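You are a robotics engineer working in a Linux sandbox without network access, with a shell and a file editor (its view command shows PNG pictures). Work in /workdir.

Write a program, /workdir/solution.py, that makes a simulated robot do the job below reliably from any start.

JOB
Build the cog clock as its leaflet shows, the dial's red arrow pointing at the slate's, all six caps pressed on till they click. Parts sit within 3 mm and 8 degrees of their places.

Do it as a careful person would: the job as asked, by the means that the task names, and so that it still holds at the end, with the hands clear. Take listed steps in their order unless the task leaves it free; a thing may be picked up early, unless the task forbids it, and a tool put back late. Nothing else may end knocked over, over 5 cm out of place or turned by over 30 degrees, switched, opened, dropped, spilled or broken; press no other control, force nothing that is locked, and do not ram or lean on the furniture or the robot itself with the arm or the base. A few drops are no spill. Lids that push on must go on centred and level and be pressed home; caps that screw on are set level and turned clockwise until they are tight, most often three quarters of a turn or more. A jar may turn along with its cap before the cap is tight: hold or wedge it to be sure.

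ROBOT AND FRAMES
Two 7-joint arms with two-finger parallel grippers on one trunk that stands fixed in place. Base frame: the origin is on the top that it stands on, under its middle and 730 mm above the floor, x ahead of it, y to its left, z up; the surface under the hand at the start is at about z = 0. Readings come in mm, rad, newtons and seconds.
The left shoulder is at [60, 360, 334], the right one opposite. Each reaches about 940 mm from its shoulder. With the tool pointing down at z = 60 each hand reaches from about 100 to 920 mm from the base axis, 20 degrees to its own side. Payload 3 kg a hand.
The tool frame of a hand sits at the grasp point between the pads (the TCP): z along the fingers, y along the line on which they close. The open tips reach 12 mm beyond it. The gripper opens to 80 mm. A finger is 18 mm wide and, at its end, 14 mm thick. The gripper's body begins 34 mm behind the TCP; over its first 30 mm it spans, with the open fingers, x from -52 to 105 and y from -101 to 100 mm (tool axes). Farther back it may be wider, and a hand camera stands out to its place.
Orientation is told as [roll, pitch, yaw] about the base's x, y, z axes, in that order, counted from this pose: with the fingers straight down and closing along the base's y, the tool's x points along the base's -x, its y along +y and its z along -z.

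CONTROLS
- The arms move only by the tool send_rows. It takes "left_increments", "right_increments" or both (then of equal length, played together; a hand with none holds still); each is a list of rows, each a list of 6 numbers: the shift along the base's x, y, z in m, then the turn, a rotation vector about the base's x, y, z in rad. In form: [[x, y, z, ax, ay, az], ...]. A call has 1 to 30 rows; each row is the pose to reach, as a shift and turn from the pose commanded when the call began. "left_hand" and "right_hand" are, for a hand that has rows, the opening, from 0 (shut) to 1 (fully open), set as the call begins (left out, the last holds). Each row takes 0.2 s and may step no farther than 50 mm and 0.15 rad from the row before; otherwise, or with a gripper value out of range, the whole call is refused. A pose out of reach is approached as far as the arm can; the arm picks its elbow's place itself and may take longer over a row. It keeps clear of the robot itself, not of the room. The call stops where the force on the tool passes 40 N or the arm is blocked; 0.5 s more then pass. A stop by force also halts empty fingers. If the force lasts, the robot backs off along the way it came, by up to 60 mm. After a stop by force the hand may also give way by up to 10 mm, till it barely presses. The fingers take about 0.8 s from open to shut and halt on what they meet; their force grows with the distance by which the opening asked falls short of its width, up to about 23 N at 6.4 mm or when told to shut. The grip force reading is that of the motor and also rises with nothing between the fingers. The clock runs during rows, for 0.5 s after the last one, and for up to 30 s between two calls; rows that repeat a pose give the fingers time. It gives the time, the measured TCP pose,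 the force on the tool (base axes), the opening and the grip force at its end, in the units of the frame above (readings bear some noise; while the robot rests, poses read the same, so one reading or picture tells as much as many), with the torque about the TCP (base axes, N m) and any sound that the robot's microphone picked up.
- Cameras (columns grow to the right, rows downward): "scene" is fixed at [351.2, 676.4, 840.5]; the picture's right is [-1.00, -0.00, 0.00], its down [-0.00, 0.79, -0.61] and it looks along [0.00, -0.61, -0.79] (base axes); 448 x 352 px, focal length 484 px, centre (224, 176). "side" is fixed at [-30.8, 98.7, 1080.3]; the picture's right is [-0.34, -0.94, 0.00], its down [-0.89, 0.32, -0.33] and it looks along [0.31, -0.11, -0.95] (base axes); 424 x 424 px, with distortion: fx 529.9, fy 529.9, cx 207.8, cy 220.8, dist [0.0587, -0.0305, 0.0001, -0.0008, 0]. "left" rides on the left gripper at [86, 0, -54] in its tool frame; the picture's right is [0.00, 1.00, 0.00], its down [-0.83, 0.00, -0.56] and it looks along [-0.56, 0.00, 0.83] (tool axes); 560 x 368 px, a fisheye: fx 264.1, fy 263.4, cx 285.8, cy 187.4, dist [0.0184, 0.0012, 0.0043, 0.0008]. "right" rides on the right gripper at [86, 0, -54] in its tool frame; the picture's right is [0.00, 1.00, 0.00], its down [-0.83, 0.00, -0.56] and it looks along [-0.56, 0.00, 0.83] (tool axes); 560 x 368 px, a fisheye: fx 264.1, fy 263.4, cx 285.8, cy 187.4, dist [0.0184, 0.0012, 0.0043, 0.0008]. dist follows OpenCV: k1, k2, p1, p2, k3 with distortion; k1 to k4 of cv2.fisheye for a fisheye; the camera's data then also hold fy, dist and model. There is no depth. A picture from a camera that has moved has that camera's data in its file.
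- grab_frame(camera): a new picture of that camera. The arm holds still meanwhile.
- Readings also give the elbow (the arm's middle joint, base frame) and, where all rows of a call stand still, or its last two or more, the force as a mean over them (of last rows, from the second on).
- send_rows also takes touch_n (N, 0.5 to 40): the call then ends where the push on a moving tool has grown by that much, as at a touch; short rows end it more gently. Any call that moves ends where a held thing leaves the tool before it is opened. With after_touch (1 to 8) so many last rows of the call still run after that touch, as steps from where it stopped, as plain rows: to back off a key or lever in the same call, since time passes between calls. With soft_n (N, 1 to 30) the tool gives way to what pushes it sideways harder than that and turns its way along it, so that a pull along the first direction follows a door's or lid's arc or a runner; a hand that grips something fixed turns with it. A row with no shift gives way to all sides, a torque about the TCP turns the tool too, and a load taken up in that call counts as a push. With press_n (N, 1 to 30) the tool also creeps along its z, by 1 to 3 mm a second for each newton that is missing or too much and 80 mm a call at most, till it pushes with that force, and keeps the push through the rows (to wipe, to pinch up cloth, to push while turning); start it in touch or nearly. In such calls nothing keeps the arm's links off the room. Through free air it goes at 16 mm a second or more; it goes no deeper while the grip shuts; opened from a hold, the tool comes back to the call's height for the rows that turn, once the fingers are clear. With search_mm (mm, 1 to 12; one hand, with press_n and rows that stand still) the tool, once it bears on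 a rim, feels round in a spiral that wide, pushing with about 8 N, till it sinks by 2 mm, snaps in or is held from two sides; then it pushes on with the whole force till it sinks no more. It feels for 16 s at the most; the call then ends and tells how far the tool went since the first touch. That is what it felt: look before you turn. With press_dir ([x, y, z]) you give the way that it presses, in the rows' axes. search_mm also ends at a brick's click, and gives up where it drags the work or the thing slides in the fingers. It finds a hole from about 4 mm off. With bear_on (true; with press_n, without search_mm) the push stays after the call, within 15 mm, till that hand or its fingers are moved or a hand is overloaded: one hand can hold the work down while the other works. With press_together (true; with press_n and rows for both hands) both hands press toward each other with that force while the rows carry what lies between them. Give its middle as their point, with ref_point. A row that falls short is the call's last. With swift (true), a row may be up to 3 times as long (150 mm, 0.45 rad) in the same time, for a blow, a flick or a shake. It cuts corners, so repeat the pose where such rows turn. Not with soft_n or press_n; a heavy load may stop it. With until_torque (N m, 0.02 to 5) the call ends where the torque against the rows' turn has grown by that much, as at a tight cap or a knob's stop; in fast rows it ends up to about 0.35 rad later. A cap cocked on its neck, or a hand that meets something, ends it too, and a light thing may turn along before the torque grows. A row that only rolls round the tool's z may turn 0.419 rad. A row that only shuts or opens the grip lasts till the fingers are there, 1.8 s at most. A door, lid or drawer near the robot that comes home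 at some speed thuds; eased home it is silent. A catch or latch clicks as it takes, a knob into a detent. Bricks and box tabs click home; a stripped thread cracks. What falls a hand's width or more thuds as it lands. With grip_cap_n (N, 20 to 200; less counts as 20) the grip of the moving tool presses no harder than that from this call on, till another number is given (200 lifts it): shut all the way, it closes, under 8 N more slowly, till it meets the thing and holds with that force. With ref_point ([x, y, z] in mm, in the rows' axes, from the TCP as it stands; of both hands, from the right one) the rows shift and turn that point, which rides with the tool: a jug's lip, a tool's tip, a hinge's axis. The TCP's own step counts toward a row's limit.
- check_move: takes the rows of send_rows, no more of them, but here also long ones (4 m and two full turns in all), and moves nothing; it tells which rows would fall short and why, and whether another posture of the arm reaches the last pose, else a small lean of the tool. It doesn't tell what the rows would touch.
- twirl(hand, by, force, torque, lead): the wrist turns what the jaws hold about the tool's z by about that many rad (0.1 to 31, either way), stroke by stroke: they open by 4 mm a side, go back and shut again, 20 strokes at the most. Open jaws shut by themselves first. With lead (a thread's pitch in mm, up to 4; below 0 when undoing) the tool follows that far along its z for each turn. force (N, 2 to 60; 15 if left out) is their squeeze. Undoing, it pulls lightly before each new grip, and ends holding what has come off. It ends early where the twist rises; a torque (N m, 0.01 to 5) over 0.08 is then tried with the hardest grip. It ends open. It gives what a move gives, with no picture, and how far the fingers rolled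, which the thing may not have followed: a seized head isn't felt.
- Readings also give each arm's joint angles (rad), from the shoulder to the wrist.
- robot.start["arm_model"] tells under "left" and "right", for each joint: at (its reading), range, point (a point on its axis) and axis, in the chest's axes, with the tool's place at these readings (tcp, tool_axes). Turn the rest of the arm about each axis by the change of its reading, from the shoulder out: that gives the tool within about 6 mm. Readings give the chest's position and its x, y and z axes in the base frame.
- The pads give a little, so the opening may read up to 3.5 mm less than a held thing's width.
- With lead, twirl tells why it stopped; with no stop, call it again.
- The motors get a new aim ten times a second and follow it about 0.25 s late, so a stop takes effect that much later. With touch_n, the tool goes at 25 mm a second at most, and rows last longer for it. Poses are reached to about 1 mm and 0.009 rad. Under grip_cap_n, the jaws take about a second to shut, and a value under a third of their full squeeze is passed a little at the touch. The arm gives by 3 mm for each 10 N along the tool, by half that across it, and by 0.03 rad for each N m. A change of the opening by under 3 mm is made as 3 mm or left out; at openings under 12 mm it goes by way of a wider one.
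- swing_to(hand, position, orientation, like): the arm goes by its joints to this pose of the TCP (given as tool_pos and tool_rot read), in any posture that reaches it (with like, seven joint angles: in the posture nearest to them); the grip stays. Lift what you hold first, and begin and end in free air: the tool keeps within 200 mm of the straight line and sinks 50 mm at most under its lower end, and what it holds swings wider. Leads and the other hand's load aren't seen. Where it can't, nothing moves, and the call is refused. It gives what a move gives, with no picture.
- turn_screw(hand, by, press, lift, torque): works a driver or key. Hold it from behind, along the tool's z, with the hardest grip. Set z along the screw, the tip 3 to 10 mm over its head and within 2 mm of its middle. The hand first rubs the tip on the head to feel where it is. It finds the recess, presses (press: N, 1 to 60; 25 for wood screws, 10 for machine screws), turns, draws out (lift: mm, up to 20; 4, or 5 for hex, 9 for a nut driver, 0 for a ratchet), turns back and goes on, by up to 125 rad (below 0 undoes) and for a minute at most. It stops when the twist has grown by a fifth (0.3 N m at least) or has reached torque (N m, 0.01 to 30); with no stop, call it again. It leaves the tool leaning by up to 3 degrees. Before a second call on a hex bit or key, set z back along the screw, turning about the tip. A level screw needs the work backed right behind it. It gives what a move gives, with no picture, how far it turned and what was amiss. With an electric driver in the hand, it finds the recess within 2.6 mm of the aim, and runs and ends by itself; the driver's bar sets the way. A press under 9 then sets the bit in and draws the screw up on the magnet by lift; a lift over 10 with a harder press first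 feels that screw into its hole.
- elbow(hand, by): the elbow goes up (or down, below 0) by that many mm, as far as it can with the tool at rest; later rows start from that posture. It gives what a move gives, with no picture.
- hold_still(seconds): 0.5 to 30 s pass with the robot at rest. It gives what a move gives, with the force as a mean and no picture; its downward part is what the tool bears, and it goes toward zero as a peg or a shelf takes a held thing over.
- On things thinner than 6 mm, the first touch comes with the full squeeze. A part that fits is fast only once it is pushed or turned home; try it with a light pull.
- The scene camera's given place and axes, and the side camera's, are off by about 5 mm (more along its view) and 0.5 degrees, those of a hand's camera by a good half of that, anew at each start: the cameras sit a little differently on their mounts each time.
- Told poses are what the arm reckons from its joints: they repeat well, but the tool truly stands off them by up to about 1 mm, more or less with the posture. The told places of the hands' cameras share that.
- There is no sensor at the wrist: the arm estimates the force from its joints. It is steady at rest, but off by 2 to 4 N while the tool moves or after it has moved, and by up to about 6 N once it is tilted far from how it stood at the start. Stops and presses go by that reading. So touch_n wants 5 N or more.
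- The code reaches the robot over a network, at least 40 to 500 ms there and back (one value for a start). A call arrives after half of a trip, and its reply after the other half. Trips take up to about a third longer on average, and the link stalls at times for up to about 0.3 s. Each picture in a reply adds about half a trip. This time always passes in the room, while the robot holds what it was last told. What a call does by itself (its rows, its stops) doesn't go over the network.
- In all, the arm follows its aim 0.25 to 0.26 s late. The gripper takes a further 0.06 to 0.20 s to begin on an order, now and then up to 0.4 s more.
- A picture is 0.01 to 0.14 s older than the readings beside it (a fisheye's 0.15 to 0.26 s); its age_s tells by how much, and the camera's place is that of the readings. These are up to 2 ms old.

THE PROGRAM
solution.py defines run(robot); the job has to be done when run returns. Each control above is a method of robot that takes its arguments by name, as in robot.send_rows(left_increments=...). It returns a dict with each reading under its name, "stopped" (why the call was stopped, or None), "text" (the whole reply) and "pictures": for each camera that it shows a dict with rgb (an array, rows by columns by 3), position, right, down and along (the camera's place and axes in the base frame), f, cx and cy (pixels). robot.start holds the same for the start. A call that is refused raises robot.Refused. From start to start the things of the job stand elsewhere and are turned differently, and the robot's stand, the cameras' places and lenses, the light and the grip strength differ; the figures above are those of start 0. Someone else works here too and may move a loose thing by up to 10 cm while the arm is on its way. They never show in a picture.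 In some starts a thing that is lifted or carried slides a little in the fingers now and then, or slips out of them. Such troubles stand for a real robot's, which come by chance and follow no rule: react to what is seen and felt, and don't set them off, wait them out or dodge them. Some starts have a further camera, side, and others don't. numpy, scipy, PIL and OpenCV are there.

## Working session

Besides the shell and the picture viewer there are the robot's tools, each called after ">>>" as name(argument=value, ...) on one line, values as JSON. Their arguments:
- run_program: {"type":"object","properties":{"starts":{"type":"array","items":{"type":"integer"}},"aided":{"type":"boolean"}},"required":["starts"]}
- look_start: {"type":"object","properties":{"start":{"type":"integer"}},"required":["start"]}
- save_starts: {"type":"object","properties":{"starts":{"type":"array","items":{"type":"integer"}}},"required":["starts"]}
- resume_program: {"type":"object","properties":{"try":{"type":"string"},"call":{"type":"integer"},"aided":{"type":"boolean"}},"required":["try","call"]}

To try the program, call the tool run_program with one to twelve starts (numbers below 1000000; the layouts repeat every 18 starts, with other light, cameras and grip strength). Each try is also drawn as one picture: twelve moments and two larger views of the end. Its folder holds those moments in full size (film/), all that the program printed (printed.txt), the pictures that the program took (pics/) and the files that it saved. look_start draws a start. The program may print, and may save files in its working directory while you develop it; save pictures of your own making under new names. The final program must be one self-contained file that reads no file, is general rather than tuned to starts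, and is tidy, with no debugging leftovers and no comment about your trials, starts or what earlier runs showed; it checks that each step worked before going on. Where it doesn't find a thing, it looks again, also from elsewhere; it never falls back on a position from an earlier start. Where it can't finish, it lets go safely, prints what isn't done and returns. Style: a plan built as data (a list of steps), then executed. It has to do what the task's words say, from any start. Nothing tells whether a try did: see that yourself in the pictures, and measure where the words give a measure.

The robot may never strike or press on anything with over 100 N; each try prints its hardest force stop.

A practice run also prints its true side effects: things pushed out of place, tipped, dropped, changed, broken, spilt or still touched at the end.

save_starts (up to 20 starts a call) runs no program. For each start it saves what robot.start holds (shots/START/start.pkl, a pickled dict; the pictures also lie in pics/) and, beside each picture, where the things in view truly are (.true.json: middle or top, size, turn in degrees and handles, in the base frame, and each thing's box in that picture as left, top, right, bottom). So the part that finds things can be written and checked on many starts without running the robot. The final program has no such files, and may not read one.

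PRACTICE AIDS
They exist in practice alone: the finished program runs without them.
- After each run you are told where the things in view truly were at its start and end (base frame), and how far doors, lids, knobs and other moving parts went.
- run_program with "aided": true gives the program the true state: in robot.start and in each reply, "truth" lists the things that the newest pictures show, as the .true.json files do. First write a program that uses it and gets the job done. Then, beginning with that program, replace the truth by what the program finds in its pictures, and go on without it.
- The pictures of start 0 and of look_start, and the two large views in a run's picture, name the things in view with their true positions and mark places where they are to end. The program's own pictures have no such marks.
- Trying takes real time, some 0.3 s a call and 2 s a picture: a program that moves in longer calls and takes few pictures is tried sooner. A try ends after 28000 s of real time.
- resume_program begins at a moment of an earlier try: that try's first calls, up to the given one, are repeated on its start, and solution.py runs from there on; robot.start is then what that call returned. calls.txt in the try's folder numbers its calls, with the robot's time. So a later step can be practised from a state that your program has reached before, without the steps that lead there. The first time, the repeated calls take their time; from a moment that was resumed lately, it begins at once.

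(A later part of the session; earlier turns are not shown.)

```bash
cd /workdir && cat dev/src/70_robot.py dev/src/40_linkage.py
```

```text
# ---------------------------------------------------------------- moving about

# Where each camera goes to survey the table: its position, and the tool's yaw and pitch.
SURVEY = {"left": [((420, 280, 330), 0, 34), ((420, 20, 300), 0, 34), ((330, 60, 260), -46, 26), ((190, 150, 330), -90, 34)],
          "right": [((420, -330, 330), 0, 34), ((420, -90, 300), 0, 34), ((330, -100, 260), 46, 26), ((190, -190, 330), 90, 34),
                    ((220, 100, 300), 90, 26)]}


class Robot:
    """Both arms, with the scene that they work in."""

    def __init__(self, robot):
        self.arms = [Arm(robot, side) for side in SIDES]
        self.scene = self.busy = None

    def room(self):
        return Room(self.scene) if self.scene else None

    def glide(self, arm, goal, then):
        """Goes to the goal by a low way."""
        for way in low_ways(arm, self.room(), goal, then):
            if arm.reaches([*way, goal, *then]):
                arm.follow(way[:1], way, [goal])
                return True
        return False

    def fly(self, arm, goal, then, tight=False):
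        """Goes up, swings across by the joints, which also sets the elbow right, and goes down to the goal."""
        room = self.room()
        rise, top = next(ways_up(arm, room, goal, arm.linkage.solve([goal])[0][0]) if room else iter(()), (None, None))
        if not rise:
            return False
        down, across = [*rise[::-1], goal], arm.linkage.poses(between(arm.posture, top))
        if tight and not arm.reaches([*across, *down, *then]) and arm.reaches(across):
            return False
        if not (up := next((way for way, _ in islice(ways_up(arm, room, arm.aim, arm.posture), 6) if arm.reaches(way)), None)):
            return False
        arm.follow(up)
        postures = between(arm.posture, top)
        direct = within_reach(arm, room, postures) and room.passable(arm, arm.linkage.poses(postures))
        if (direct or arm.swing_to(GATES[arm.side])) and arm.swing_to(down[0], top) and arm.reaches([*down, *then]):
            arm.retreat = rise if tight else []
            arm.follow(down[:-1], [goal])
            return True
        return False

    def travel(self, arm, goal, then=()):
        """Takes the hand to the goal, if there is a way there and on through the later poses. Tells whether there was."""
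        if self.busy is not arm:
            self.park()
            self.busy = arm
            arm.swing_to(GATES[arm.side])
        if retreat := [pose for pose in arm.retreat if pose.pos[2] > arm.aim.pos[2]]:
            arm.move(retreat)
        arm.retreat, ends = [], [goal, *then]
        if body_gaps(arm, ends, arm.linkage.solve(ends)[0]).min() < 12:
            return self.fly(arm, goal, then, tight=True)
        low = arm.load or arm.aim.near(goal, 90, 30)
        return any(go(arm, goal, then) for go in ((self.glide, self.fly) if low else (self.fly, self.glide)))

    def park(self):
        """Takes the busy arm out of the other's way."""
        if arm := self.busy:
            if not self.travel(arm, GATES[arm.side]):
                arm.lift(ALOFT)
                arm.swing_to(GATES[arm.side])
            if not arm.swing_to(PARKED[arm.side]):
                raise Trouble(f"the {arm.side} arm finds no way back")
            self.busy = None

    def draw_back(self):
        """Brings the open hands up and away from wherever they stood."""
        for arm in self.arms:
            arm.move([Pose([min(arm.pose.pos[0], 450), arm.pose.pos[1], max(arm.pose.pos[2], 330)], arm.pose.rot)], **{arm.side + "_hand": 1})
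            arm.swing_to(PARKED[arm.side])

    def go_to_best(self, options, arms):
        """Starts on the cheapest option that an arm can follow, and returns the arm and the option's poses.

        An option is (cost, pose, plan): the pose is about where it ends, and plan(arm) gives its poses or None.
        """
        room, ends, ranked = self.room(), [pose for _, pose, _ in options], []
        for arm in arms if options else ():
            detour = [0.03 * arm.aim.gap(end)[1] if arm is self.busy else 8 for end in ends]
            astray = [0.05 * max(0, 100 - SIDES[arm.side] * end.pos[1]) for end in ends]
            costs = strain(arm, room, ends) + detour + astray + [cost for cost, _, _ in options]
            ranked += [(cost, plan, arm) for cost, (_, _, plan) in zip(costs, options) if np.isfinite(cost)]
        ranked.sort(key=lambda entry: entry[0])
        if ranked:
            least, _, first = ranked[0]
            ranked.sort(key=lambda entry: ((entry[0] - least) // 30, entry[2] is not first))
        plans = ((arm, plan(arm)) for _, plan, arm in ranked)
        sound = ((arm, poses) for arm, poses in plans if poses and np.isfinite(strain(arm, room, [*poses, poses[-1].shifted(25 * Z)])).all())
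        for arm, poses in islice(sound, 60):
            if self.travel(arm, poses[0], poses[1:]):
                return arm, poses
        return None, None

    def survey(self):
        """Pictures of the whole table."""
        views = []
        for arm in self.arms:
            own = []
            for position, yaw, pitch in SURVEY[arm.side]:
                if self.travel(arm, looking(np.array(position), tool_rot(yaw, pitch), CAMERA_MOUNT.pos)):
                    own.append(arm.look())
            if own and not self.scene:
                arm.board_tint = commonest_tint(np.vstack([view.board_tint() for view in own]))
                for view in own:
                    view.tint -= arm.board_tint
            views += own
        return views

    def close_look(self, point, earlier=()):
        """A picture of the point from close by, and from another side than the earlier ones."""
        room, blockers, options = self.room(), self.scene.blockers(), []
        for yaw, pitch, (cost, at) in product(range(0, 360, 20), (0, 25, 48), [(0, (10, 0, 62)), (8, (60, 0, 80)), (20, (40, 0, 135))]):
            pose = looking(point, tool_rot(yaw, pitch), at)
            eye = pose @ CAMERA_MOUNT.pos
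            alike = sum(max(0, 50 - angle(eye - point, view.pose.pos - point)) for view in earlier)
            hidden = sum(solid.hides(frame.inv @ (point + np.c_[circle(9, 6), [-3] * 6]), frame.inv @ eye).mean() for solid, frame in blockers[:10])
            options.append((cost + 0.15 * pitch + alike + 40 * hidden, pose, partial(room.clear_way, [pose], 80, 10)))
        arm, _ = self.go_to_best(options, self.arms)
        if not arm:
            raise Trouble("no hand can look there")
        if arm.opening < 60:
            arm.grip(80)
        return arm.look()


# ---------------------------------------------------------------- the arms

SIDES = {"left": 1, "right": -1}
CLICK = "snap"
SHUT = 5.0


class Linkage:
    """The joints of one arm. Methods take a stack of postures, one row of seven angles each."""

    REST = np.array([0, 0.2, 0, 2.3, 0, 0.65, 0])
    RADII = np.array([58, 58, 62, 50, 58, 52, 58, 50])

    def __init__(self, model, chest):
        self.zero, self.limits = np.array(model["at"]), np.array(model["range"])
        self.points, self.axes = chest @ model["point"], unit(np.array(model["axis"])) @ chest.rot.T
        self.tool = chest @ Pose(model["tcp"], Rotation.from_matrix(np.array(model["tool_axes"]).T).as_matrix())

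    def chain(self, postures):
        """The joints' points and axes, and the tool's position and rotation."""
        rot, shift = np.tile(np.eye(3), (len(postures), 1, 1)), np.zeros((len(postures), 3))
        points, axes = [], []
        for point, axis, change in zip(self.points, self.axes, (postures - self.zero).T):
            points.append(rot @ point + shift)
            axes.append(rot @ axis)
            rot = rot @ Rotation.from_rotvec(np.outer(change, axis)).as_matrix()
            shift = points[-1] - rot @ point
        return np.stack(points, 1), np.stack(axes, 1), rot @ self.tool.pos + shift, rot @ self.tool.rot

    def poses(self, postures):
        return [Pose(*pair) for pair in zip(*self.chain(postures)[2:])]

    def nearer(self, postures, pos, rot, bias):
        """The postures after a step toward the tool's aims, as near to the bias as it can be, and how far off they were."""
        points, axes, tip, now = self.chain(postures)
        error = np.c_[(pos - tip) / 300, Rotation.from_matrix(rot @ now.transpose(0, 2, 1)).as_rotvec()]
        slope = np.concatenate([np.cross(axes, tip[:, None] - points) / 300, axes], 2)
        inverse = slope @ np.linalg.inv(slope.transpose(0, 2, 1) @ slope + 2e-3 * np.eye(6))
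        step = bias + np.einsum("nij,nj->ni", inverse, error - np.einsum("nij,ni->nj", slope, bias))
        return np.clip(postures + np.clip(step, -0.4, 0.4), *self.limits.T), np.linalg.norm(error, axis=1)

    def solve(self, poses):
        """Elbow-up postures for the tool poses, and how far each stays from the joints' limits (below 0: out of reach)."""
        pos, rot = np.array([p.pos for p in poses]), np.array([p.rot for p in poses])
        wrist = pos - 207 * rot[:, :, 2] - self.points[0]
        postures = np.tile(self.REST, (len(poses), 1))
        postures[:, 0] = np.sign(self.axes[0, 2]) * np.arctan2(wrist[:, 1], wrist[:, 0])
        _, axes, _, now = self.chain(postures)
        twist = (Rotation.from_matrix(rot @ now.transpose(0, 2, 1)).as_rotvec() * axes[:, 6]).sum(1)
        middle = self.limits[6].mean()
        postures[:, 6] = middle + wrap(twist - middle, 2 * np.pi)
        for round_ in range(25):
            postures, error = self.nearer(postures, pos, rot, -0.3 * postures * [0, 0, round_ < 18, 0, 0, 0, 0])
        return postures, np.where(error < 0.005, self.slack(postures), -1)

    def track(self, posture, poses):
        """The postures passed as the arm follows rows from a posture: it turns its joints as little as it can."""
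        postures = [posture[None]]
        for pose in poses:
            halfway, _ = self.nearer(postures[-1], pose.pos, pose.rot, 0 * postures[0])
            postures.append(self.nearer(halfway, pose.pos, pose.rot, 0 * postures[0])[0])
        return np.vstack(postures)

    def slack(self, postures):
        return np.minimum(postures - self.limits[:, 0], self.limits[:, 1] - postures).min(axis=1)

    def balls(self, postures):
        """The centres of balls of RADII that cover the arm from the elbow to the hand."""
        points, axes, tip, rot = self.chain(postures)
        elbow, wrist, hinge, aside, ahead = points[:, 3], points[:, 5], axes[:, 3], axes[:, 5], rot[:, :, 2]
        forearm = axes[:, 4] * ((elbow - wrist) * axes[:, 4]).sum(axis=1, keepdims=True)
        return np.stack([elbow - 55 * hinge, elbow + 55 * hinge, wrist + 0.68 * forearm, wrist + 0.33 * forearm + 60 * aside,
                         wrist, wrist + 80 * aside, tip - 235 * ahead, tip - 150 * ahead], 1)


def in_steps(start, poses, shift, degrees):
    """The way from the start through the poses, in steps no longer than given."""
    steps = []
    for before, pose in zip([start, *poses], poses):
        count = int(max(np.divide(before.gap(pose), (shift, degrees))) + 0.999)
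        steps += [before.toward(pose, (i + 1) / count) for i in range(count)]
    return steps


class Arm:
    """One arm with its hand and camera.

    The aim is the pose last commanded, the load is in the tool's frame, and the retreat is the way out of a tight place.
    """

    def __init__(self, robot, side):
        self.robot, self.side, start = robot, side, robot.start
        self.linkage = Linkage(start["arm_model"][side], Pose(start["chest position"], np.transpose(start["chest axes"])))
        self.load, self.retreat, self.sounds = None, [], ""
        self.mount, self.board_tint = None, np.zeros(2, np.float32)
        self.note(start)

    def note(self, reply):
        lean = Rotation.from_euler("xyz", reply[self.side + "_tool_rot"]).as_matrix()
        self.aim = self.pose = Pose(reply[self.side + "_tool_pos"], lean @ TOOL_DOWN)
        self.posture, self.opening = np.array(reply[self.side + "_joint angles"]), reply[self.side + "_gripper_width"]
        self.sounds += reply.get("text", "").partition("heard")[2].partition("\n")[0]
        if self.load and self.opening < SHUT:
            part, self.load = self.load.carried(self.pose), None
            raise Slip(part)

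    def rows(self, poses):
        rows, before = [], np.zeros(3)
        for pose in poses:
            spin = rotvec(pose.rot @ self.aim.rot.T)
            before = min(spin, spin - 2 * np.pi * unit(spin), key=lambda choice: np.linalg.norm(choice - before))
            rows.append(np.r_[(pose.pos - self.aim.pos) / 1000, before].tolist())
        return {self.side + "_increments": rows}

    def reaches(self, poses):
        """The robot's own word on whether the arm can pass through the poses."""
        picks = np.unique(np.linspace(0, len(poses) - 1, 30).round().astype(int))
        try:
            return "fall short" not in self.robot.check_move(**self.rows([poses[i] for i in picks]))["text"]
        except self.robot.Refused:
            return False

    def send(self, poses, **options):
        """Sends one call of rows. Tells whether the hand got to the last pose."""
        try:
            reply = self.robot.send_rows(**self.rows(poses), **options)
        except self.robot.Refused as refusal:
            raise Trouble(f"a move of the {self.side} arm was refused: {refusal}") from None
        self.note(reply)
        if not reply["stopped"] and self.pose.near(poses[-1], 2.5, 1.5):
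            self.aim = poses[-1].toward(self.pose, 0.5)
        return not reply["stopped"] and self.pose.near(poses[-1], 6, 3)

    def move(self, poses, stride=40.0, **options):
        """Moves through the poses. Tells whether the way was free."""
        for _ in range(20):
            steps = in_steps(self.aim, poses, stride, 7.5) + poses[-1:]
            if not self.send(steps[:30], **options):
                return False
            if not (poses := steps[30:]):
                return True
        return False

    def follow(self, *ways):
        for way in ways:
            if not all(self.aim.near(pose, 1, 0.5) for pose in way) and not self.move(way):
                raise Trouble(f"the {self.side} arm was stopped on its way")

    def settle(self, pose):
        """Goes to the pose, and makes up for what the joints fall short by."""
        self.move([pose], stride=10)
        for _ in range(2):
            if np.linalg.norm((self.pose.pos - pose.pos)[:2]) > 0.25:
                self.aim = self.pose
                self.send([pose] * 2)

    def sink(self, height, force, stride):
        """Lowers the hand to the height, or till it meets the force. Returns how far above that height it ends."""
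        self.move([Pose([*self.aim.pos[:2], height], self.aim.rot)], stride, touch_n=force)
        return self.pose.pos[2] - height

    def lift(self, height):
        """Raises the hand to the height, or as near to it as the joints go freely."""
        way = in_steps(self.aim, [Pose([*self.aim.pos[:2], height], self.aim.rot)], 3, 90)
        if free := list(compress(way, np.cumprod(self.linkage.slack(self.linkage.track(self.posture, way)[1:]) > 0.01))):
            self.move(free[-1:], stride=12)

    def swing_to(self, pose, like=None):
        """Goes by the joints, through free air, to the pose: elbow up, or like a given posture. Tells whether the robot would."""
        lean = Rotation.from_matrix(pose.rot @ TOOL_DOWN).as_euler("xyz")
        like = self.linkage.solve([pose])[0][0] if like is None else like
        try:
            reply = self.robot.swing_to(hand=self.side, position=pose.pos.tolist(), orientation=lean.tolist(), like=like.tolist())
        except self.robot.Refused:
            return False
        self.note(reply)
        if reply["stopped"]:
            raise Trouble(f"the {self.side} arm was stopped on its way")
        return True

    def grip(self, opening):
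        self.send([self.aim] * 3, **{self.side + "_hand": opening / 80})

    def let_go(self, opening):
        self.load = None
        self.grip(opening)

    def look(self):
        picture = self.robot.grab_frame(camera=self.side)["pictures"][self.side]
        self.mount = self.mount or find_mount(picture, self.opening)
        view = View(picture, self.opening, self.mount)
        view.tint -= self.board_tint
        return view
```

```bash
cd /workdir && cat dev/src/65_grasps.py dev/src/75_handler.py
```

```text
# ---------------------------------------------------------------- ways to hold a part

OFFSETS = (0, -13, 13, -26, 26)
LEANS = (-34, -30, -22, -12, 0, 15, 30, 40, 46, 50, 53, 56)
PITCH_RANGE = (-33, 52)
TOPPLING = 68
UNSTEADY = 1000


@cache
def hub_places(kind, pitch, sideways):
    """Places between the pads for the middle of the hub, at this pitch of the tool to its axis, as (cost, place)."""
    line = np.linspace(-kind.core, kind.core, 41) @ tool_rot(0, pitch)
    places = []
    for x, z in product((-8, -6, -3, 0, 3, 6, 8) if sideways else (0,), np.arange(-3.5, 23, 1.5 if sideways else 1)):
        points = line + [x, 0, z]
        covered = (np.abs(points[:, 0]) < 8.5) & (np.abs(points[:, 2] - 3) < 9)
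        length = covered.mean() * kind.height
        if length > 3.5:
            places.append((2 * max(0, 7 - length) + 0.5 * abs(x) + 0.2 * np.linalg.norm(line[covered].mean(axis=0)), np.array([x, 0, z])))
    return sorted(places, key=lambda entry: entry[0])


def approaches(part, pitches, aligned, spacing=15):
    """Spins about the part's axis, and pitches to it, for fingers that close across the hub about level.

    The given pitches count from the part's axis if aligned, else from the vertical.
    """
    down = part.pose.rot.T @ -Z
    for spin in bearing(down) + np.arange(0, 360, spacing):
        x, y, z = turn(Z, -spin) @ down
        if abs(y) < 0.52:
            yield from ((spin, round(pitch + (not aligned) * np.degrees(np.arctan2(-x, -z))), pitch) for pitch in pitches)


def holds(room, part, spin, pitch, sideways):
    """Tool poses with the hub between the pads that are clear of the ground and of the part's brim, as (cost, pose)."""
    kind, rot = part.kind, part.pose.rot @ tool_rot(spin, pitch)
    places = hub_places(kind, pitch, sideways)
    poses = [looking(part.middle, rot, place) for _, place in places]
    fingers = np.array(finger_boxes(2 * kind.hub) + finger_boxes(OPENING))
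    for (cost, _), pose, floor in zip(places, poses, room.floor_gaps(poses, hand_points(OPENING))):
        if floor > 1 and boxes_gaps(fingers, (pose.inv @ part.pose) @ kind.brim).min(initial=9) > 1.2:
            yield cost + max(0, 2.4 - floor), pose


def steady_holds(room, part, spacing):
    """For each turn of the tool: the holds from which the part can be put down steadily, as nearly upright as may be."""
    for spin, pitch, lean in approaches(part, LEANS, False, spacing):
        choices = [(cost + 0.05 * abs(lean) + set_down(part.carried(pose.inv))[0], pose) for cost, pose in holds(room, part, spin, pitch, True)]
        yield [choice for choice in choices if choice[0] < UNSTEADY]


def pinches(room, part, spacing):
    """For each turn of the tool: poses from which the fingers shut on a small part anyhow, swinging it round as they may."""
    places = list(product((0, -3, 3, -6, 6), [0], (6, 8.5, 11)))
    for yaw, lean in product(range(0, 360, spacing), LEANS):
        poses = [looking(part.middle, tool_rot(yaw, lean), place) for place in places]
        cost = 0.05 * abs(lean) + 0.3 * abs(wrap(angle(poses[0].rot[:, 1], part.pose.axis), 90))
        floors = room.floor_gaps(poses, hand_points(OPENING))
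        yield [(cost + 2 * abs(x) + 0.5 * z, pose) for (x, _, z), pose, floor in zip(places, poses, floors) if floor > 1]


def rim_holds(room, part, spacing):
    """For each turn of the tool: holds across the rim of an overturned wheel or dial, best leaning far enough to right it."""
    chord = 0 if part.kind.reach < 38 else 32
    for yaw, (cost, lean) in product(range(0, 360, spacing), [(0, -34), (5, -30), (100, 0)]):
        grip = part.pose @ (DISC / 2 * Z) - chord * turn(Z, yaw) @ X
        poses = [looking(grip, tool_rot(yaw, lean), (0, 0, z)) for z in np.arange(3, 10)]
        floors = room.floor_gaps(poses, hand_points(80))
        yield [(cost + i, pose) for i, (pose, floor) in enumerate(zip(poses, floors)) if floor > 1]


def strokes(room, part):
    """Level strokes with the side of the shut fingers that push a small part to where it has more room, as (cost, start, end)."""
    for yaw, side, length in product(range(0, 360, 15), (1, -1), (20, 60)):
        ahead = side * tool_rot(yaw)[:, 1]
        gain = room.space_at(part.middle + length * ahead) - room.space_at(part.middle)
        if gain > 3 and room.can_slide(part, length * ahead):
            behind = part.middle + ahead * (np.min((part.hull - part.middle) @ ahead) - 16)
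            for lean in (-30, -15, 0, 25, 45):
                start = looking(behind, tool_rot(yaw, lean), (-9 * np.sin(np.radians(2 * lean)), 0, 12))
                ends = [start, start.shifted((length + 2) * ahead)]
                start, end = (pose.shifted(Z * (0.8 - room.floor_gaps(ends, hand_points(0)).min())) for pose in ends)
                overlap = part.hull[:, 2].max() - (start @ hand_points(0))[:, 2].min()
                if overlap > 1.8:
                    yield 0.1 * length + 0.05 * abs(lean) + max(0, 8 - overlap) - 2 * gain, start, end


def opening_for(part, pose):
    """How wide the fingers have to be to come down around a rim, or a hub that may lie askew or off their middle."""
    if part.overturned:
        return round(min(2 * part.kind.reach + 11, 80))
    held = part.carried(pose.inv)
    askew = abs(held.pose.axis[1])
    width = 2 * part.kind.hub * np.sqrt(max(0, 1 - askew ** 2)) + part.kind.height * askew + 2 * abs(held.middle[1])
    return round(np.clip(width + 11, OPENING, 80))


def way_in(pose, back=30):
    return [pose.shifted(-distance * pose.axis) for distance in np.linspace(back, 0, 4)]


def grounded(load, pitch):
    """The tool at this pitch, with its load's middle over the origin, as low as it goes on level ground."""
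    tool = looking(np.zeros(3), tool_rot(0, pitch), load.middle)
    return tool.shifted(Z * max(-(tool @ load.hull)[:, 2].min(), 1.5 - (tool @ hand_points(OPENING))[:, 2].min()))


def set_down(load):
    """The best way to put a load down on level ground at the origin, upright if it can be, as (cost, tool pose).

    An overturned wheel is stood on its rim, leaning so that it topples onto its foot.
    """
    kind, ways = load.kind, []
    pitch = np.degrees(np.arctan2(load.pose.axis[0], -load.pose.axis[2]))
    if kind in DISCS and 100 < pitch < 155:
        return 0, grounded(load, pitch - TOPPLING)
    tipping = np.degrees(np.arctan2(kind.hub, kind.height / 2))
    for rest, cost in (0, 0), (90, 60), (-90, 60), (180, 0 if kind.family == "spacer" else 120):
        lying, wanted = abs(rest) == 90, wrap(pitch + rest)
        lean, tool = abs(wanted - np.clip(wanted, *PITCH_RANGE)), grounded(load, np.clip(wanted, *PITCH_RANGE))
        fall = (tool @ load.middle)[2] - (kind.hub if lying else kind.height / 2)
        steady = lean < 0.65 * (90 - tipping if lying else tipping) and fall < 5
        ways.append((cost + 0.4 * lean + 3 * fall + UNSTEADY * (not steady), tool))
    return min(ways, key=lambda way: way[0])
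# ---------------------------------------------------------------- finding, taking and putting down


class Handler(Robot):
    """Finds loose parts, takes them up and puts them down elsewhere."""

    def __init__(self, robot):
        super().__init__(robot)
        self.pushed_from, self.missed_at = [], []

    def take_stock(self):
        views = self.survey()
        self.scene = scene = self.scene or Scene(views)
        if not scene.find_slate(views) and not scene.slate:
            self.scene = None
            raise Trouble("the slate is not in sight")
        scene.stale = False
        on_slate = [thing for thing in scene.loose if rectangle_distance(scene.slate, SLATE_HALF, thing.middle) < 0]
        scene.loose = on_slate + scene.spots(views, Grid(scene.board, scene.table_low, scene.table_high, 2.0))

    def examine(self, spot, kinds):
        """Looks at a spot from two sides, and notes the part that is there or that none is."""
        first = self.close_look(spot.middle)
        views = [first, self.close_look(spot.middle, [first])]
        part = recognise(self.scene, kinds, spot, views)
        self.scene.loose.remove(spot)
        if part:
            apart = [np.linalg.norm((part.hull - thing.middle)[:, :2], axis=1).min() > 4 for thing in self.scene.loose]
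            self.scene.loose = [*compress(self.scene.loose, apart), part]
        return part

    def find(self, kind):
        """A part of this kind: among what is known, after a new survey, at every other spot, or on the slate."""
        for round_ in range(4):
            if not self.scene or self.scene.stale or round_ in (1, 2):
                self.take_stock()
            for x, y in product((-78, 0, 78), (-42, 42)) if round_ == 3 else ():
                self.scene.expect(Part(kind, self.scene.slate @ Pose([x, y, 0])), spread=42)
            near = self.busy.aim.pos if self.busy else self.scene.slate.pos
            for thing in sorted(self.scene.loose, key=lambda t: (isinstance(t, Spot), np.linalg.norm(t.middle - near) - 1000 * t.weight)):
                if thing in self.scene.loose and (kind in thing.kinds or round_ == 2):
                    part = thing if isinstance(thing, Part) else self.examine(thing, list(dict.fromkeys([kind, *thing.kinds])))
                    if part and part.kind is kind:
                        return part
        raise Stuck(f"no {kind.name} is to be found")

    def grasps_to_shift(self, part, grips):
        """Options of taking the part by these grips so that it can be put down elsewhere.

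        Where the hand can't get over a small part, the fingers open wide, and one of them sweeps it to the middle.
        """
        def plan(poses, _arm):
            for pose in poses:
                opening = opening_for(part, pose)
                if (room.clear_way(way_in(pose), opening, 1) and solids_gap(ROBOT_BLOCKERS, pose @ hand_points(opening)).min() > 2
                        and all(rest.gap([pose], narrower) > 1 for narrower in range(OPENING, opening, 13))):
                    return way_in(pose)
            return None

        room, rest = Room(self.scene, part), Room(self.scene, ignored=part)
        hemmed_in = part.kind in SMALL and solids_gap(ROBOT_BLOCKERS, part.middle) < 120
        for choices in filter(None, grips(room, part, 5 if hemmed_in else 15)):
            for offset in OFFSETS if hemmed_in else [0]:
                ranked = sorted(choices, key=lambda choice: choice[0] + bool(offset) * choice[1].pos[2])[:10]
                sweep = offset * ranked[0][1].rot[:, 1]
                if rest.can_slide(part, sweep):
                    poses = [pose.shifted(sweep) for _, pose in ranked]
                    yield ranked[0][0] + 5 * abs(offset) ** 0.5, poses[0], partial(plan, poses)

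    def take(self, part, options):
        """Takes the part up by the best of the options. Returns the arm that holds it, or None if none will do."""
        arm, way = self.go_to_best(list(options), self.arms)
        if not arm:
            return None
        kind, scene, opening = part.kind, self.scene, opening_for(part, way[-1])
        arm.grip(opening)
        fit = part_fit(kind, part.pose, [arm.look()], freedom([3 * X, 3 * Y], [2 * Z]), scene.blockers(), play=0).seek(4).refine(3, 2, 2).judge()
        self.debug_take(arm, part, fit)
        scene.loose.remove(part)
        scene.loose.append(spot := Spot([kind], part.middle, part.hull, 2.0))
        if fit.share > 0.25:
            part = Part(kind, fit.pose)
        elif all(np.linalg.norm(place - part.middle) > 5 for place in self.missed_at[-1:]):
            self.missed_at.append(part.middle)
            raise Trouble(f"the {kind.name} does not show where it was")
        way = [pose.shifted((part.middle - spot.middle) * (X + Y)) for pose in way]
        arm.move(way[:1])
        if not any(arm.move(way[-1:], stride=4, touch_n=8) or arm.pose.near(way[-1], 1.5, 3) for _ in range(2)):
            arm.move(way[:1])
            raise Trouble(f"the fingers met something on their way to the {kind.name}")
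        arm.grip(0)
        held = part.carried(arm.pose.inv)
        across = arm.opening > 35 if part.overturned else abs(arm.opening - 2 * kind.hub + 1) < 2
        if not across and (arm.opening < SHUT or abs(held.pose.axis[1]) < 0.1 or kind in DISCS):
            arm.grip(opening)
            arm.move(way[:1])
            raise Trouble(f"the fingers did not close squarely on the {kind.name}")
        scene.loose.remove(spot)
        squared = swing(held.pose.axis, held.pose.axis * (X + Z if across else Y))
        arm.load = Part(kind, held.pose.turned(squared, held.middle).shifted(-held.middle * Y))
        tops = [top[2] for top in scene.slate @ list(PINS.values()) if np.linalg.norm((top - part.middle)[:2]) < kind.reach]
        arm.lift(arm.aim.pos[2] + max([25, *(top + 10 - part.pose.pos[2] for top in tops)]))
        return arm

    def free_places(self, kind, near):
        """Points on level ground with room around them for a part and for the fingers, as (cost, point)."""
        scene = self.scene
        points = Grid(scene.board, scene.table_low, scene.table_high, 20.0).points.reshape(-1, 3)
        points[:, 2] = scene.ground(points)
        around = points[:, None] + np.c_[circle(kind.reach + 30, 12), np.zeros(12)]
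        points = points[np.all(scene.open_ground(around) & (scene.ground(around) == around[..., 2]), axis=1)]
        things = self.room().points
        space = np.array([np.linalg.norm((things - point)[:, :2], axis=1).min() for point in points]) - kind.reach
        awkward = np.max([280 - points[:, 0], points[:, 0] - 500, 260 - solids_gap(PEDESTALS, points), 0 * space], axis=0)
        costs = 0.02 * np.linalg.norm(points - near, axis=1) + 0.5 * np.maximum(60 - space, 0) + 0.2 * awkward
        return [(costs[i], points[i]) for i in np.argsort(costs)[:40] if space[i] > 15]

    def put_aside(self, arm):
        """Puts the load down at a free place, upright if it can be."""
        def plan(end, _arm):
            return room.clear_way([end.shifted(25 * Z), end], opening, 1) if room.arm_gap(arm, end) > 8 else None

        room, load, (_, tool), opening = self.room(), arm.load, set_down(arm.load), round(min(arm.opening + 20, 80))
        options = []
        for (cost, point), yaw in product(self.free_places(load.kind, arm.aim.pos), range(0, 360, 30)):
            end = Pose(point, turn(Z, yaw)) @ tool
            options.append((cost, end, partial(plan, end)))
        _, way = self.go_to_best(options, [arm])
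        if not way:
            raise Trouble(f"there is no place to put the {load.kind.name} down")
        arm.sink(way[-1].pos[2] - 0.5, 7, 2.5)
        part = load.carried(arm.pose)
        self.scene.expect(part, spread=12 if part.pose.tilt < 45 else 30)
        arm.let_go(opening)
        arm.move([way_in(arm.aim.shifted(10 * Z), max(35, load.kind.reach + 15))[0]], stride=12)

    def shift(self, part):
        """Puts the part at a free place. Tells whether a hand could get at it."""
        for grips in [rim_holds] if part.overturned else [steady_holds] if part.kind in DISCS else [steady_holds, pinches]:
            if arm := self.take(part, self.grasps_to_shift(part, grips)):
                self.put_aside(arm)
                return True
        return False

    def push(self, part):
        """Pushes a small part out of a tight place, by a stroke not yet tried. Tells whether a hand could get behind it."""
        def plan(start, end, _arm):
            clear = room.clear_way(way_in(start), 0, 0.5) and rest.clear_way(in_steps(start, [end], 10, 90), 0, 0.5)
            return clear and [way_in(start)[0], start, end]

        room, rest = Room(self.scene, part), Room(self.scene, ignored=part)
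        options = [(cost, start, partial(plan, start, end)) for cost, start, end in strokes(rest, part)
                   if not any(start.near(earlier, 6, 20) for earlier in self.pushed_from)]
        arm, way = self.go_to_best(options, self.arms)
        if arm:
            above, start, end = way
            self.pushed_from.append(start)
            arm.grip(0)
            if arm.move([start], stride=4, touch_n=8) or arm.pose.near(start, 1.5, 3):
                arm.move([end], stride=4, touch_n=12)
            self.scene.loose.remove(part)
            self.scene.expect(part.carried(Pose((arm.pose.pos - start.pos) * (X + Y))), spread=25)
            arm.move([arm.aim.shifted(above.pos - start.pos)], stride=12)
        return bool(arm)

    def make_room(self, part):
        """Clears away the nearest neighbour of the part that a hand can get at."""
        def distance(thing):
            return np.linalg.norm(thing.hull - part.middle, axis=1).min()

        for thing in sorted(self.scene.loose, key=distance):
            if thing is not part and thing in self.scene.loose and distance(thing) < 140:
                neighbour = thing if isinstance(thing, Part) else self.examine(thing, thing.kinds)
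                if not neighbour or self.shift(neighbour):
                    return
        raise Stuck(f"no hand can get at the {part.kind.name}")
```

```bash
cd /workdir && cat dev/src/80_builder.py dev/src/90_plan.py; cat dev/t_picks.py
```

```text
# ---------------------------------------------------------------- building

HOVER = 8.0

# From one picture a pin's distance is less sure than its direction, so further tries go nearer and farther by so many mm.
NUDGES = (0, -1, 1, 0, -2, 2, -3, 3)


@dataclass(frozen=True)
class Step:
    """A part, the pin that it goes on, and its turn from the slate's arrow, anticlockwise in degrees."""
    part: str
    pin: str
    yaw: float = 0.0

    @property
    def kind(self):
        return KINDS[self.part]


class Builder(Handler):
    """Puts parts on their pins."""

    def place_of(self, step):
        """The step's part at its place, in the slate's frame."""
        x, y, _ = PINS[step.pin]
        below = sum(part.kind.height for part in self.scene.seated if np.hypot(*(part.pose.pos[:2] - (x, y))) < 1)
        return Part(step.kind, Pose([x, y, below], turn(Z, step.yaw)))

    def depth_of(self, step):
        """How far the step's part goes down its pin."""
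        return PINS[step.pin][2] - self.place_of(step).pose.pos[2]

    def seatings(self, step, load):
        """The tool's ways down the pin with this load, one for each turn at which the part looks the same."""
        place = self.scene.slate @ self.place_of(step).pose
        ends = [place @ Pose(rot=turn(Z, yaw)) @ load.pose.inv for yaw in np.arange(0, 360, step.kind.period or 15)]
        return [[end.shifted(Z * (self.depth_of(step) + HOVER)), end] for end in ends]

    def can_seat(self, arm, room, step, load):
        ways = self.seatings(step, load)
        costs = strain(arm, room, [way[-1] for way in ways])
        return any(cost < 25 and room.clear_way(way, OPENING, 1.5) for cost, way in zip(costs, ways))

    def grasps_to_seat(self, part, step):
        """Options of taking the part so that it can go straight onto its pin."""
        def plan(choices, arm):
            ways = (room.clear_way(way_in(pose), OPENING, 1) for _, pose in choices)
            return next((way for way in ways if way and self.can_seat(arm, room, step, part.carried(way[-1].inv))), None)

        room = Room(self.scene, part)
        if part.pose.tilt < (30 if part.kind in DISCS else 6):
            for spin, pitch, _ in approaches(part, (0, 12, -12, 25), aligned=True):
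                if choices := sorted(holds(room, part, spin, pitch, sideways=False), key=lambda choice: choice[0]):
                    yield choices[0][0] + 0.6 * abs(pitch), choices[0][1], partial(plan, choices)

    def check_load(self, arm, view, knocked):
        """Sees how the load sits in the fingers: as it was gripped, or slid, or tipped."""
        kind, tool = arm.load.kind, view.tool
        pose, (x, y, z) = tool @ arm.load.pose, tool.rot.T
        spin = [3 * pose.axis] if kind.period else []
        firm = part_fit(kind, pose, [view], freedom([2 * x, 0.5 * y, 0.4 * z], [0.5 * y, *spin]), play=0).refine(5, 4, 3, 2, 2).judge()
        tips = (-14, 0, 14) if firm.share < (0.5 if knocked else 0.28) else (0,)
        guesses = [pose.turned(turn(y, degrees), tool.pos + 8 * z).shifted(-sunk * Z) for degrees in tips for sunk in (0, 3)]
        ways = freedom([3 * x, 0.5 * y, 3 * z], [(0.5 + 0.7 * max(tips)) * y, *spin])
        slid = best_fit([part_fit(kind, guess, [view], ways, play=0, doubt=0.06) for guess in guesses], 6, 5, 4, 3, 2, 2)
        fit = slid if slid.net > firm.net + 12 else firm
        self.debug_load(arm, view, firm, slid, fit)
        if fit.share > 0.2:
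            arm.load = Part(kind, tool.inv @ fit.pose)

    def check_slate(self, view, part):
        """The slate's pose as this view has it, with the part in front. Its place on the board is brought up to date."""
        scene = self.scene
        blockers = [(solid, other.pose) for other in [*scene.built, part] for solid in other.kind.shape.solids]
        rough = best_fit([Fit(SLATE, scene.slate.turned(turn(Z, yaw)), [view], FLAT, blockers).seek(8) for yaw in (-2, 0, 2)], 6, 4, 3)
        fit = Fit(SLATE, rough.pose, [view], freedom([3 * X, 3 * Y, Z], [0.4 * X, 0.4 * Y, Z]), blockers).refine(4, 3, 2, 2).judge()
        self.debug_slate(view, fit)
        if fit.share < 0.3:
            scene.stale = True
            raise Trouble("the slate is no longer where it was")
        scene.slate = Pose([*fit.pose.pos[:2], SLATE_TOP], turn(Z, fit.pose.yaw))
        return fit.pose

    def take_aim(self, arm, step, knocked):
        """Lines the load up over its pin by eye. Returns the tool's pose at the foot of the pin."""
        for _ in range(3):
            view = arm.look()
            self.check_load(arm, view, knocked)
            sight = self.check_slate(view, arm.load.carried(view.tool)) @ PINS[step.pin] - view.pose.pos
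            top = self.scene.slate @ PINS[step.pin]
            error = view.pose.pos + sight * (top - view.pose.pos)[2] / sight[2] - top
            above, end = (pose.shifted(error) for pose in min(self.seatings(step, arm.load), key=lambda way: arm.aim.gap(way[0])[1]))
            if self.room().gap([end], OPENING) < -0.5:
                raise Trouble(f"the {step.part} has slid too far in the fingers")
            if arm.aim.near(above, 5, 4):
                break
            arm.follow([above])
        return end

    def seat(self, arm, step):
        """Threads the load onto its pin, lowers it and lets go. Returns how far above its place it was let go."""
        room = self.room()
        options = [(cost, way[-1], partial(room.clear_way, way, OPENING, margin))
                   for margin, cost in ((1.5, 0), (0, 30)) for way in self.seatings(step, arm.load)]
        if not self.go_to_best(options, [arm])[0]:
            raise Trouble(f"the {step.part} can't be brought to its pin as it is held")
        for misses, nudge in enumerate(NUDGES):
            end = self.take_aim(arm, step, knocked=misses > 0)
            brink = end.pos[2] + self.depth_of(step)
            arm.settle(Pose([*(end.pos + nudge * end.rot[:, 0])[:2], brink + 3], end.rot))
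            self.debug_brink(arm, end, nudge)
            entered = any(arm.sink(brink - 4.5, 10, 0.6) < 1.2 for _ in range(2))
            self.debug_entry(arm, end, brink, entered)
            if entered:
                break
            arm.load = arm.load.carried(Pose(max(0, arm.pose.pos[2] - brink) * -Z @ arm.pose.rot))
            arm.lift(max(brink, arm.pose.pos[2]) + HOVER)
        else:
            raise Trouble(f"the {step.part} does not go onto its pin")
        for _ in range(2):
            if arm.pose.pos[2] > end.pos[2] + 5:
                arm.sink(end.pos[2] + 3, 12, 3)
        short = arm.sink(end.pos[2] - 1, 8, 0.6) - 1
        arm.let_go(OPENING)
        arm.lift(brink + HOVER + 10)
        return short

    def press_home(self, cap):
        """Presses on a cap with the shut fingers, harder each time, till it clicks."""
        room, options = Room(self.scene, cap), []
        for yaw, pitch in product(range(0, 360, 15), (0, 10)):
            pose = looking(cap.pose @ (cap.kind.height * Z), tool_rot(yaw, pitch), (0, 0, 12))
            options.append((pitch, pose, partial(room.clear_way, [pose.shifted(25 * Z), pose.shifted(4 * Z)], OPENING, 1)))
        arm, way = self.go_to_best(options, [self.busy])
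        if arm:
            arm.grip(0)
            arm.follow(way)
            for force in (20, 28, 35):
                if CLICK not in arm.sounds:
                    arm.sink(way[-1].pos[2] - 18, force, 0.8)
            arm.lift(way[0].pos[2])
            arm.grip(OPENING)

    def inspect(self, part, view, raised):
        """How well the view shows the part on its pin, and by how many mm too high and degrees turned it sits."""
        scene, kind = self.scene, replace(part.kind, colour=replace(part.kind.colour, margin=0.3))
        place = scene.slate.inv @ part.pose
        seen = self.check_slate(view, part) @ place
        ways = freedom([0.4 * X, 0.4 * Y, 3 * Z], [8 * Z] if kind.period else [])
        straight, *turned = ([part_fit(kind, seen.turned(turn(Z, yaw)).shifted(height * Z), [view], ways, scene.blockers(), play=0)
                              for height in np.arange(0, max(raised, 0) + 2, 4)] for yaw in np.arange(0, kind.period or 1, 12))
        fit = best_fit(straight, 6, 4, 3, 2, 2)
        for guess in best((guess.judge(2.5) for guess in chain(*turned)), 3):
            if guess.refine(6, 4, 3, 2, 2).judge().net > fit.net + 15:
                fit = guess
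        self.debug_confirm(kind, view, seen, fit)
        return fit.share, (fit.pose.pos - seen.pos)[2], wrap(fit.pose.yaw - seen.yaw, kind.period or 360)

    def confirm(self, arm, step, raised):
        """Sees that the part sits at its place, and that a cap has clicked."""
        scene, place, is_cap = self.scene, self.place_of(step), step.kind.family == "cap"
        scene.loose.append(part := place.carried(scene.slate))
        if not (is_cap and CLICK in arm.sounds):
            view = arm.look()
            share, high, turned = self.inspect(part, view, raised)
            if share < 0.35 or high > 2 or abs(turned) > 5:
                share, high, turned = max((share, high, turned), self.inspect(part, self.close_look(part.middle, [view]), raised))
            if share < 0.24:
                scene.loose.remove(part)
                scene.expect(part, spread=35)
                raise Trouble(f"the {step.part} is not on its pin")
            part.pose = (scene.slate @ place.pose).turned(turn(Z, turned)).shifted(max(high, 0) * Z)
            if not is_cap and (high > 2 or abs(turned) > 5):
                raise Trouble(f"the {step.part} does not sit right")
        for _ in range(2):
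            if is_cap and not self.clicked():
                self.press_home(part)
        if is_cap and not self.clicked():
            raise Stuck(f"the cap on the {step.pin} pin does not click")
        scene.loose.remove(part)
        scene.seated.append(place)

    def clicked(self):
        return any(CLICK in arm.sounds for arm in self.arms)

    def clear_hand(self):
        """Lifts the busy hand, and puts down what it holds."""
        if arm := self.busy:
            arm.lift(arm.aim.pos[2] + 20)
            if arm.load:
                self.put_aside(arm)

    def attempt(self, step):
        """Seats the step's part, or first puts it where it can be taken for that. Tells whether it is seated."""
        part = self.find(step.kind)
        if arm := self.take(part, self.grasps_to_seat(part, step)):
            for other in self.arms:
                other.sounds = ""
            self.confirm(arm, step, self.seat(arm, step))
            return True
        if not (self.shift(part) or step.kind in SMALL and self.push(part)):
            self.make_room(part)
        return False

    def carry_out(self, step):
        troubled = False
        for _ in range(14):
            try:
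                if troubled:
                    self.clear_hand()
                troubled = False
                if self.attempt(step):
                    return
            except Trouble as trouble:
                print(f"{step.part}: {trouble}"); log("  TROUBLE", trouble)
                troubled = True
                if isinstance(trouble, Slip):
                    self.scene.expect(trouble.part, spread=40)
        raise Stuck(f"the {step.part} could not be put on the {step.pin} pin")

    def lay_down(self):
        """Lowers a load that found no free place till it rests on what is below, and lets go of it."""
        if (arm := self.busy) and arm.load:
            height = arm.aim.pos[2]
            arm.sink(0, 7, 2.5)
            arm.let_go(OPENING)
            arm.lift(height)

    def retire(self):
        """Leaves the hands empty and clear of the work."""
        for action in (self.clear_hand, self.lay_down, self.park):
            try:
                action()
            except Trouble as trouble:
                print(f"While leaving: {trouble}.")


# ---------------------------------------------------------------- the leaflet's steps

PLAN = [
    Step("big steel wheel", "lower right"),
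    Step("big brass wheel", "upper left"),
    Step("tall spacer", "centre"),
    Step("middle spacer", "upper right"),
    Step("short spacer", "left"),
    Step("short spacer", "right"),
    Step("teal wheel", "right"),
    Step("copper wheel", "left"),
    Step("small brass wheel", "upper right"),
    Step("cap", "lower right"),
    Step("cap", "upper left"),
    Step("cap", "left"),
    Step("cap", "right"),
    Step("cap", "upper right"),
    Step("dial", "centre"),
    Step("hour hand", "centre", 57.5),
    Step("minute hand", "centre", -60),
    Step("cap", "centre"),
]


def run(robot):
    builder, undone = Builder(robot), list(PLAN)
    try:
        builder.draw_back()
        while undone:
            builder.carry_out(undone[0])
            del undone[0]
    except (Stuck, Trouble) as reason:
        print(f"Stopping: {reason}.")
    builder.retire()
    for step in undone:
        print(f"Not done: the {step.part} on the {step.pin} pin.")
    if not undone:
        print("The clock is built.")
from t_reach import *
import glob
def first(b,room,opts):
    best=[]
    for arm in b.arms if opts else ():
        arm.aim=GATES[arm.side]; arm.opening=80; c=strain(arm,room,[o[1] for o in opts])+[o[0] for o in opts]; n=0
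        for i in np.argsort(c):
            if not np.isfinite(c[i]) or n>30: break
            w=opts[i][2](arm)
            if w and np.isfinite(strain(arm,room,[*w,w[-1].shifted(25*Z)])).all():
                n+=1; q=arm.linkage.solve(w[:1])[0][0]
                if next(ways_up(arm,room,w[0],q),None): best.append(f"{arm.side[0]} c{c[i]:.0f} n{n} j1 {q[0]:.1f}"); break
        else: n=-n
        if not best or best[-1][0]!=arm.side[0]: best.append(f"{arm.side[0]} - n{n}")
    return ' | '.join(best)
def job(a):
    s,name,pose=a; b,sc,spots=setup(s); part=Part(KINDS[name],Pose(*pose)); sc.loose=[part]; t=time.time()
    return f"{s} {name} {part.middle} "+first(b,Room(sc),list(b.grasps_to_shift(part,steady_holds)))+f" {time.time()-t:.0f}s"
if __name__=='__main__':
    from multiprocessing import Pool
    J={}
    for d in glob.glob('/workdir/runs/02[5-9]_*')+glob.glob('/workdir/runs/03*'):
        if not os.path.exists(d+'/rec.pkl'): continue
        s=int(d.split('start')[1])%18
        for r in pickle.load(open(d+'/rec.pkl','rb')):
            if r['what']=='take' and r['part'][1][0][0]<115: J[s,*np.round(r['part'][1][0][:2]/20)]=(s,*r['part'])
    for t in Pool(2).imap(job,[J[k] for k in sorted(J)]): print(t)
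```

```bash
cd /workdir && cat dev/t_reach.py | head -40; cat dev/src/20_shapes.py; nproc; time timeout 500 python dev/t_picks.py
```

```text
import sys,os; os.environ['OMP_NUM_THREADS']=os.environ['OPENBLAS_NUM_THREADS']='1'; sys.path.insert(0,'/workdir/dev')
from lib import *; import lib,data,pickle,time
np.set_printoptions(precision=0,suppress=True,linewidth=200,legacy='1.25')
class Fake:
    class Refused(Exception): pass
    def __init__(s,n): s.start=pickle.load(open(f'/workdir/shots/{n}/start.pkl','rb'))
def setup(s):
    sc,spots,caps=pickle.load(open(f'/tmp/scene{s}.pkl','rb'))
    for sp in spots: sp.kinds=[KINDS[k.name] for k in sp.kinds]
    sc.loose=list(spots); b=Builder(Fake(s)); b.scene=sc; return b,sc,spots
def one(s):
    b,sc,spots=setup(s); out=[]
    for sp in spots:
        if sp.middle[0]>160 and not (sp.middle[0]<190 and abs(sp.middle[1])>290): continue
        k=sp.kinds[0]; g=sc.ground(sp.middle[None])[0]
        part=Part(k,Pose([*sp.middle[:2],g])); sc.loose=[t for t in spots if t is not sp]+[part]
        room=Room(sc); opts=list(b.grasps_to_shift(part)); res=[]; best=[]
        for arm in b.arms:
            ends=[o[1] for o in opts]
            q,slack=arm.linkage.solve(ends); bg=body_gaps(arm,ends,q); bg[slack<0.02]=-99
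            order=np.argsort(-bg); good=[]
            for i in order[:40]:
                if bg[i]>-30 and opts[i][2](arm): good.append(i)
                if len(good)>=8: break
            best.append(bg[good[0]] if good else -99); res.append(f"{arm.side[0]}: "+(f"{bg[good[0]]:.0f}..{bg[good[-1]]:.0f} n{len(good)} tilt{180-ends[good[0]].tilt:.0f} sl{slack[good[0]]:.2f}" if good else '-'))
        if max(best)<12: out.append(f"{s} {k.name} {sp.middle} w{sp.weight:.1f} "+' | '.join(res))
    return '\n'.join(out)
if __name__=='__main__':
    from multiprocessing import Pool
    for text in Pool(2).imap(one,[int(a) for a in sys.argv[1:]] or range(18)):
        if text: print(text)
# ---------------------------------------------------------------- shapes


class Solid:
    """A convex solid, as the planes that bound it."""

    def __init__(self, normals, points):
        self.normals = np.array(normals, float)
        self.offsets = np.einsum("ij,ij->i", self.normals, np.array(points, float))

    @classmethod
    def box(cls, low, high):
        return cls([-X, -Y, -Z, X, Y, Z], [low] * 3 + [high] * 3)

    def distance(self, points):
        return (points @ self.normals.T - self.offsets).max(axis=-1)

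    def hides(self, points, eye, shrink=0.15):
        """Which of the points the solid hides from the eye."""
        start = points @ self.normals.T - self.offsets + shrink
        rate = self.normals @ eye - self.offsets + shrink - start
        crossing = -start / np.where(np.abs(rate) < 1e-9, 1e-9, rate)
        enter = np.where(rate < 0, crossing, 0).max(axis=1)
        leave = np.where(rate < 0, 1, crossing).min(axis=1)
        return np.maximum(enter, 0) < np.minimum(leave, 1)


class Shape:
    """A rigid thing as short pieces of edge, each between two faces, and as convex solids."""

    SMOOTH, CREASE, PAINT, LIGHT_LINE, DARK_LINE = range(5)

    def __init__(self, spacing=2.0):
        self.spacing = spacing
        self.solids = []
        self.points, self.along, self.face_a, self.face_b = (np.zeros((0, 3)) for _ in range(4))
        self.style = np.zeros(0, int)

    def edge(self, start, end, face_a, face_b, style):
        """For paint, face_a is the surface's normal and face_b points to the darker side."""
        start, end = np.array(start, float), np.array(end, float)
        n = max(1, round(np.linalg.norm(end - start) / self.spacing))
        step = (end - start) / n
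        self.points = np.vstack([self.points, start + np.outer(np.arange(n) + 0.5, step)])
        self.along = np.vstack([self.along, np.tile(step, (n, 1))])
        self.face_a = np.vstack([self.face_a, np.tile(face_a, (n, 1))])
        self.face_b = np.vstack([self.face_b, np.tile(face_b, (n, 1))])
        self.style = np.r_[self.style, [style] * n]

    def stack(self, outline, layers, convex=True):
        """A body swept from an anticlockwise outline through layers of (scale, height)."""
        rings = np.array([np.c_[np.array(outline) * scale, [z] * len(outline)] for scale, z in layers])
        ahead = np.roll(rings, -1, axis=1)
        sides = unit(np.cross(ahead[:-1] - rings[:-1], rings[1:] - rings[:-1]))
        faces = np.concatenate([[[-Z] * len(outline)], sides, [[Z] * len(outline)]])

        def add(start, end, face_a, face_b):
            self.edge(start, end, face_a, face_b, self.CREASE if angle(face_a, face_b) > 50 else self.SMOOTH)

        for k, i in product(range(len(rings)), range(len(outline))):
            add(rings[k, i], ahead[k, i], faces[k, i], faces[k + 1, i])
            if k < len(sides):
                add(rings[k, i], rings[k + 1, i], sides[k, i - 1], sides[k, i])
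        if convex:
            self.solids.append(Solid([-Z, Z, *sides.reshape(-1, 3)], [rings[0, 0], rings[-1, 0], *rings[:-1].reshape(-1, 3)]))
        return self

    def prism(self, outline, low, high, convex=True):
        return self.stack(outline, [(1, low), (1, high)], convex)

    def paint(self, outline, z, normal=Z, style=PAINT):
        """A drawn line on a flat face, or the border of a patch or hole that is dark on the outline's left."""
        ring = np.c_[outline, [z] * len(outline)]
        for start, end in zip(ring, np.roll(ring, -1, axis=0)):
            self.edge(start, end, normal, unit(np.cross(Z, end - start)), style)
        return self


2
1 cap [  56. -169.    6.] l c32 n1 j1 1.2 | r c32 n1 j1 1.0 9s
1 cap [ 64. 158.   6.] l c32 n1 j1 0.9 | r c34 n1 j1 1.3 9s
2 cap [  81. -227.    6.] l c25 n1 j1 1.1 | r c39 n1 j1 1.1 10s
2 cap [79. 60.  6.] l c37 n1 j1 1.0 | r c37 n1 j1 1.2 10s
4 cap [ 60. 245.   6.] l c62 n1 j1 1.2 | r - n0 11s
4 cap [ 95. 171.   6.] l c17 n1 j1 1.0 | r c14 n1 j1 1.3 11s
5 cap [  55. -145.    6.] l c44 n1 j1 1.3 | r c41 n1 j1 0.9 11s
6 cap [  57. -203.    6.] l c77 n1 j1 1.2 | r c39 n1 j1 1.1 10s
8 cap [  6. 238.   6.] l - n5 | r - n0 12s
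8 hour hand [  42. -226.    4.] l - n0 | r c103 n4 j1 1.3 9s
8 cap [ 38. 199.   6.] l c45 n1 j1 1.2 | r c67 n1 j1 1.1 12s
8 cap [  77. -104.    6.] l c13 n1 j1 1.4 | r c20 n1 j1 1.2 11s
8 tall spacer [ 91. 204.  15.] l c16 n1 j1 1.0 | r c12 n1 j1 1.1 28s
9 cap [-29. 112.   6.] l - n31 | r - n0 13s
9 cap [-23. 207.   6.] l - n31 | r - n0 15s
9 cap [  52. -127.    6.] l c22 n1 j1 1.3 | r c40 n1 j1 1.1 12s
9 cap [ 62. 161.   6.] l c60 n1 j1 1.1 | r c36 n1 j1 1.3 12s
9 tall spacer [103. 169.  15.] l c15 n1 j1 0.8 | r c9 n1 j1 1.3 27s
12 cap [107.  37.   6.] l c43 n1 j1 1.0 | r c43 n1 j1 1.3 12s
13 short spacer [98. 60.  5.] l c27 n1 j1 1.0 | r c34 n1 j1 1.1 9s
real	2m8.809s
user	4m1.687s
sys	0m8.111s
```

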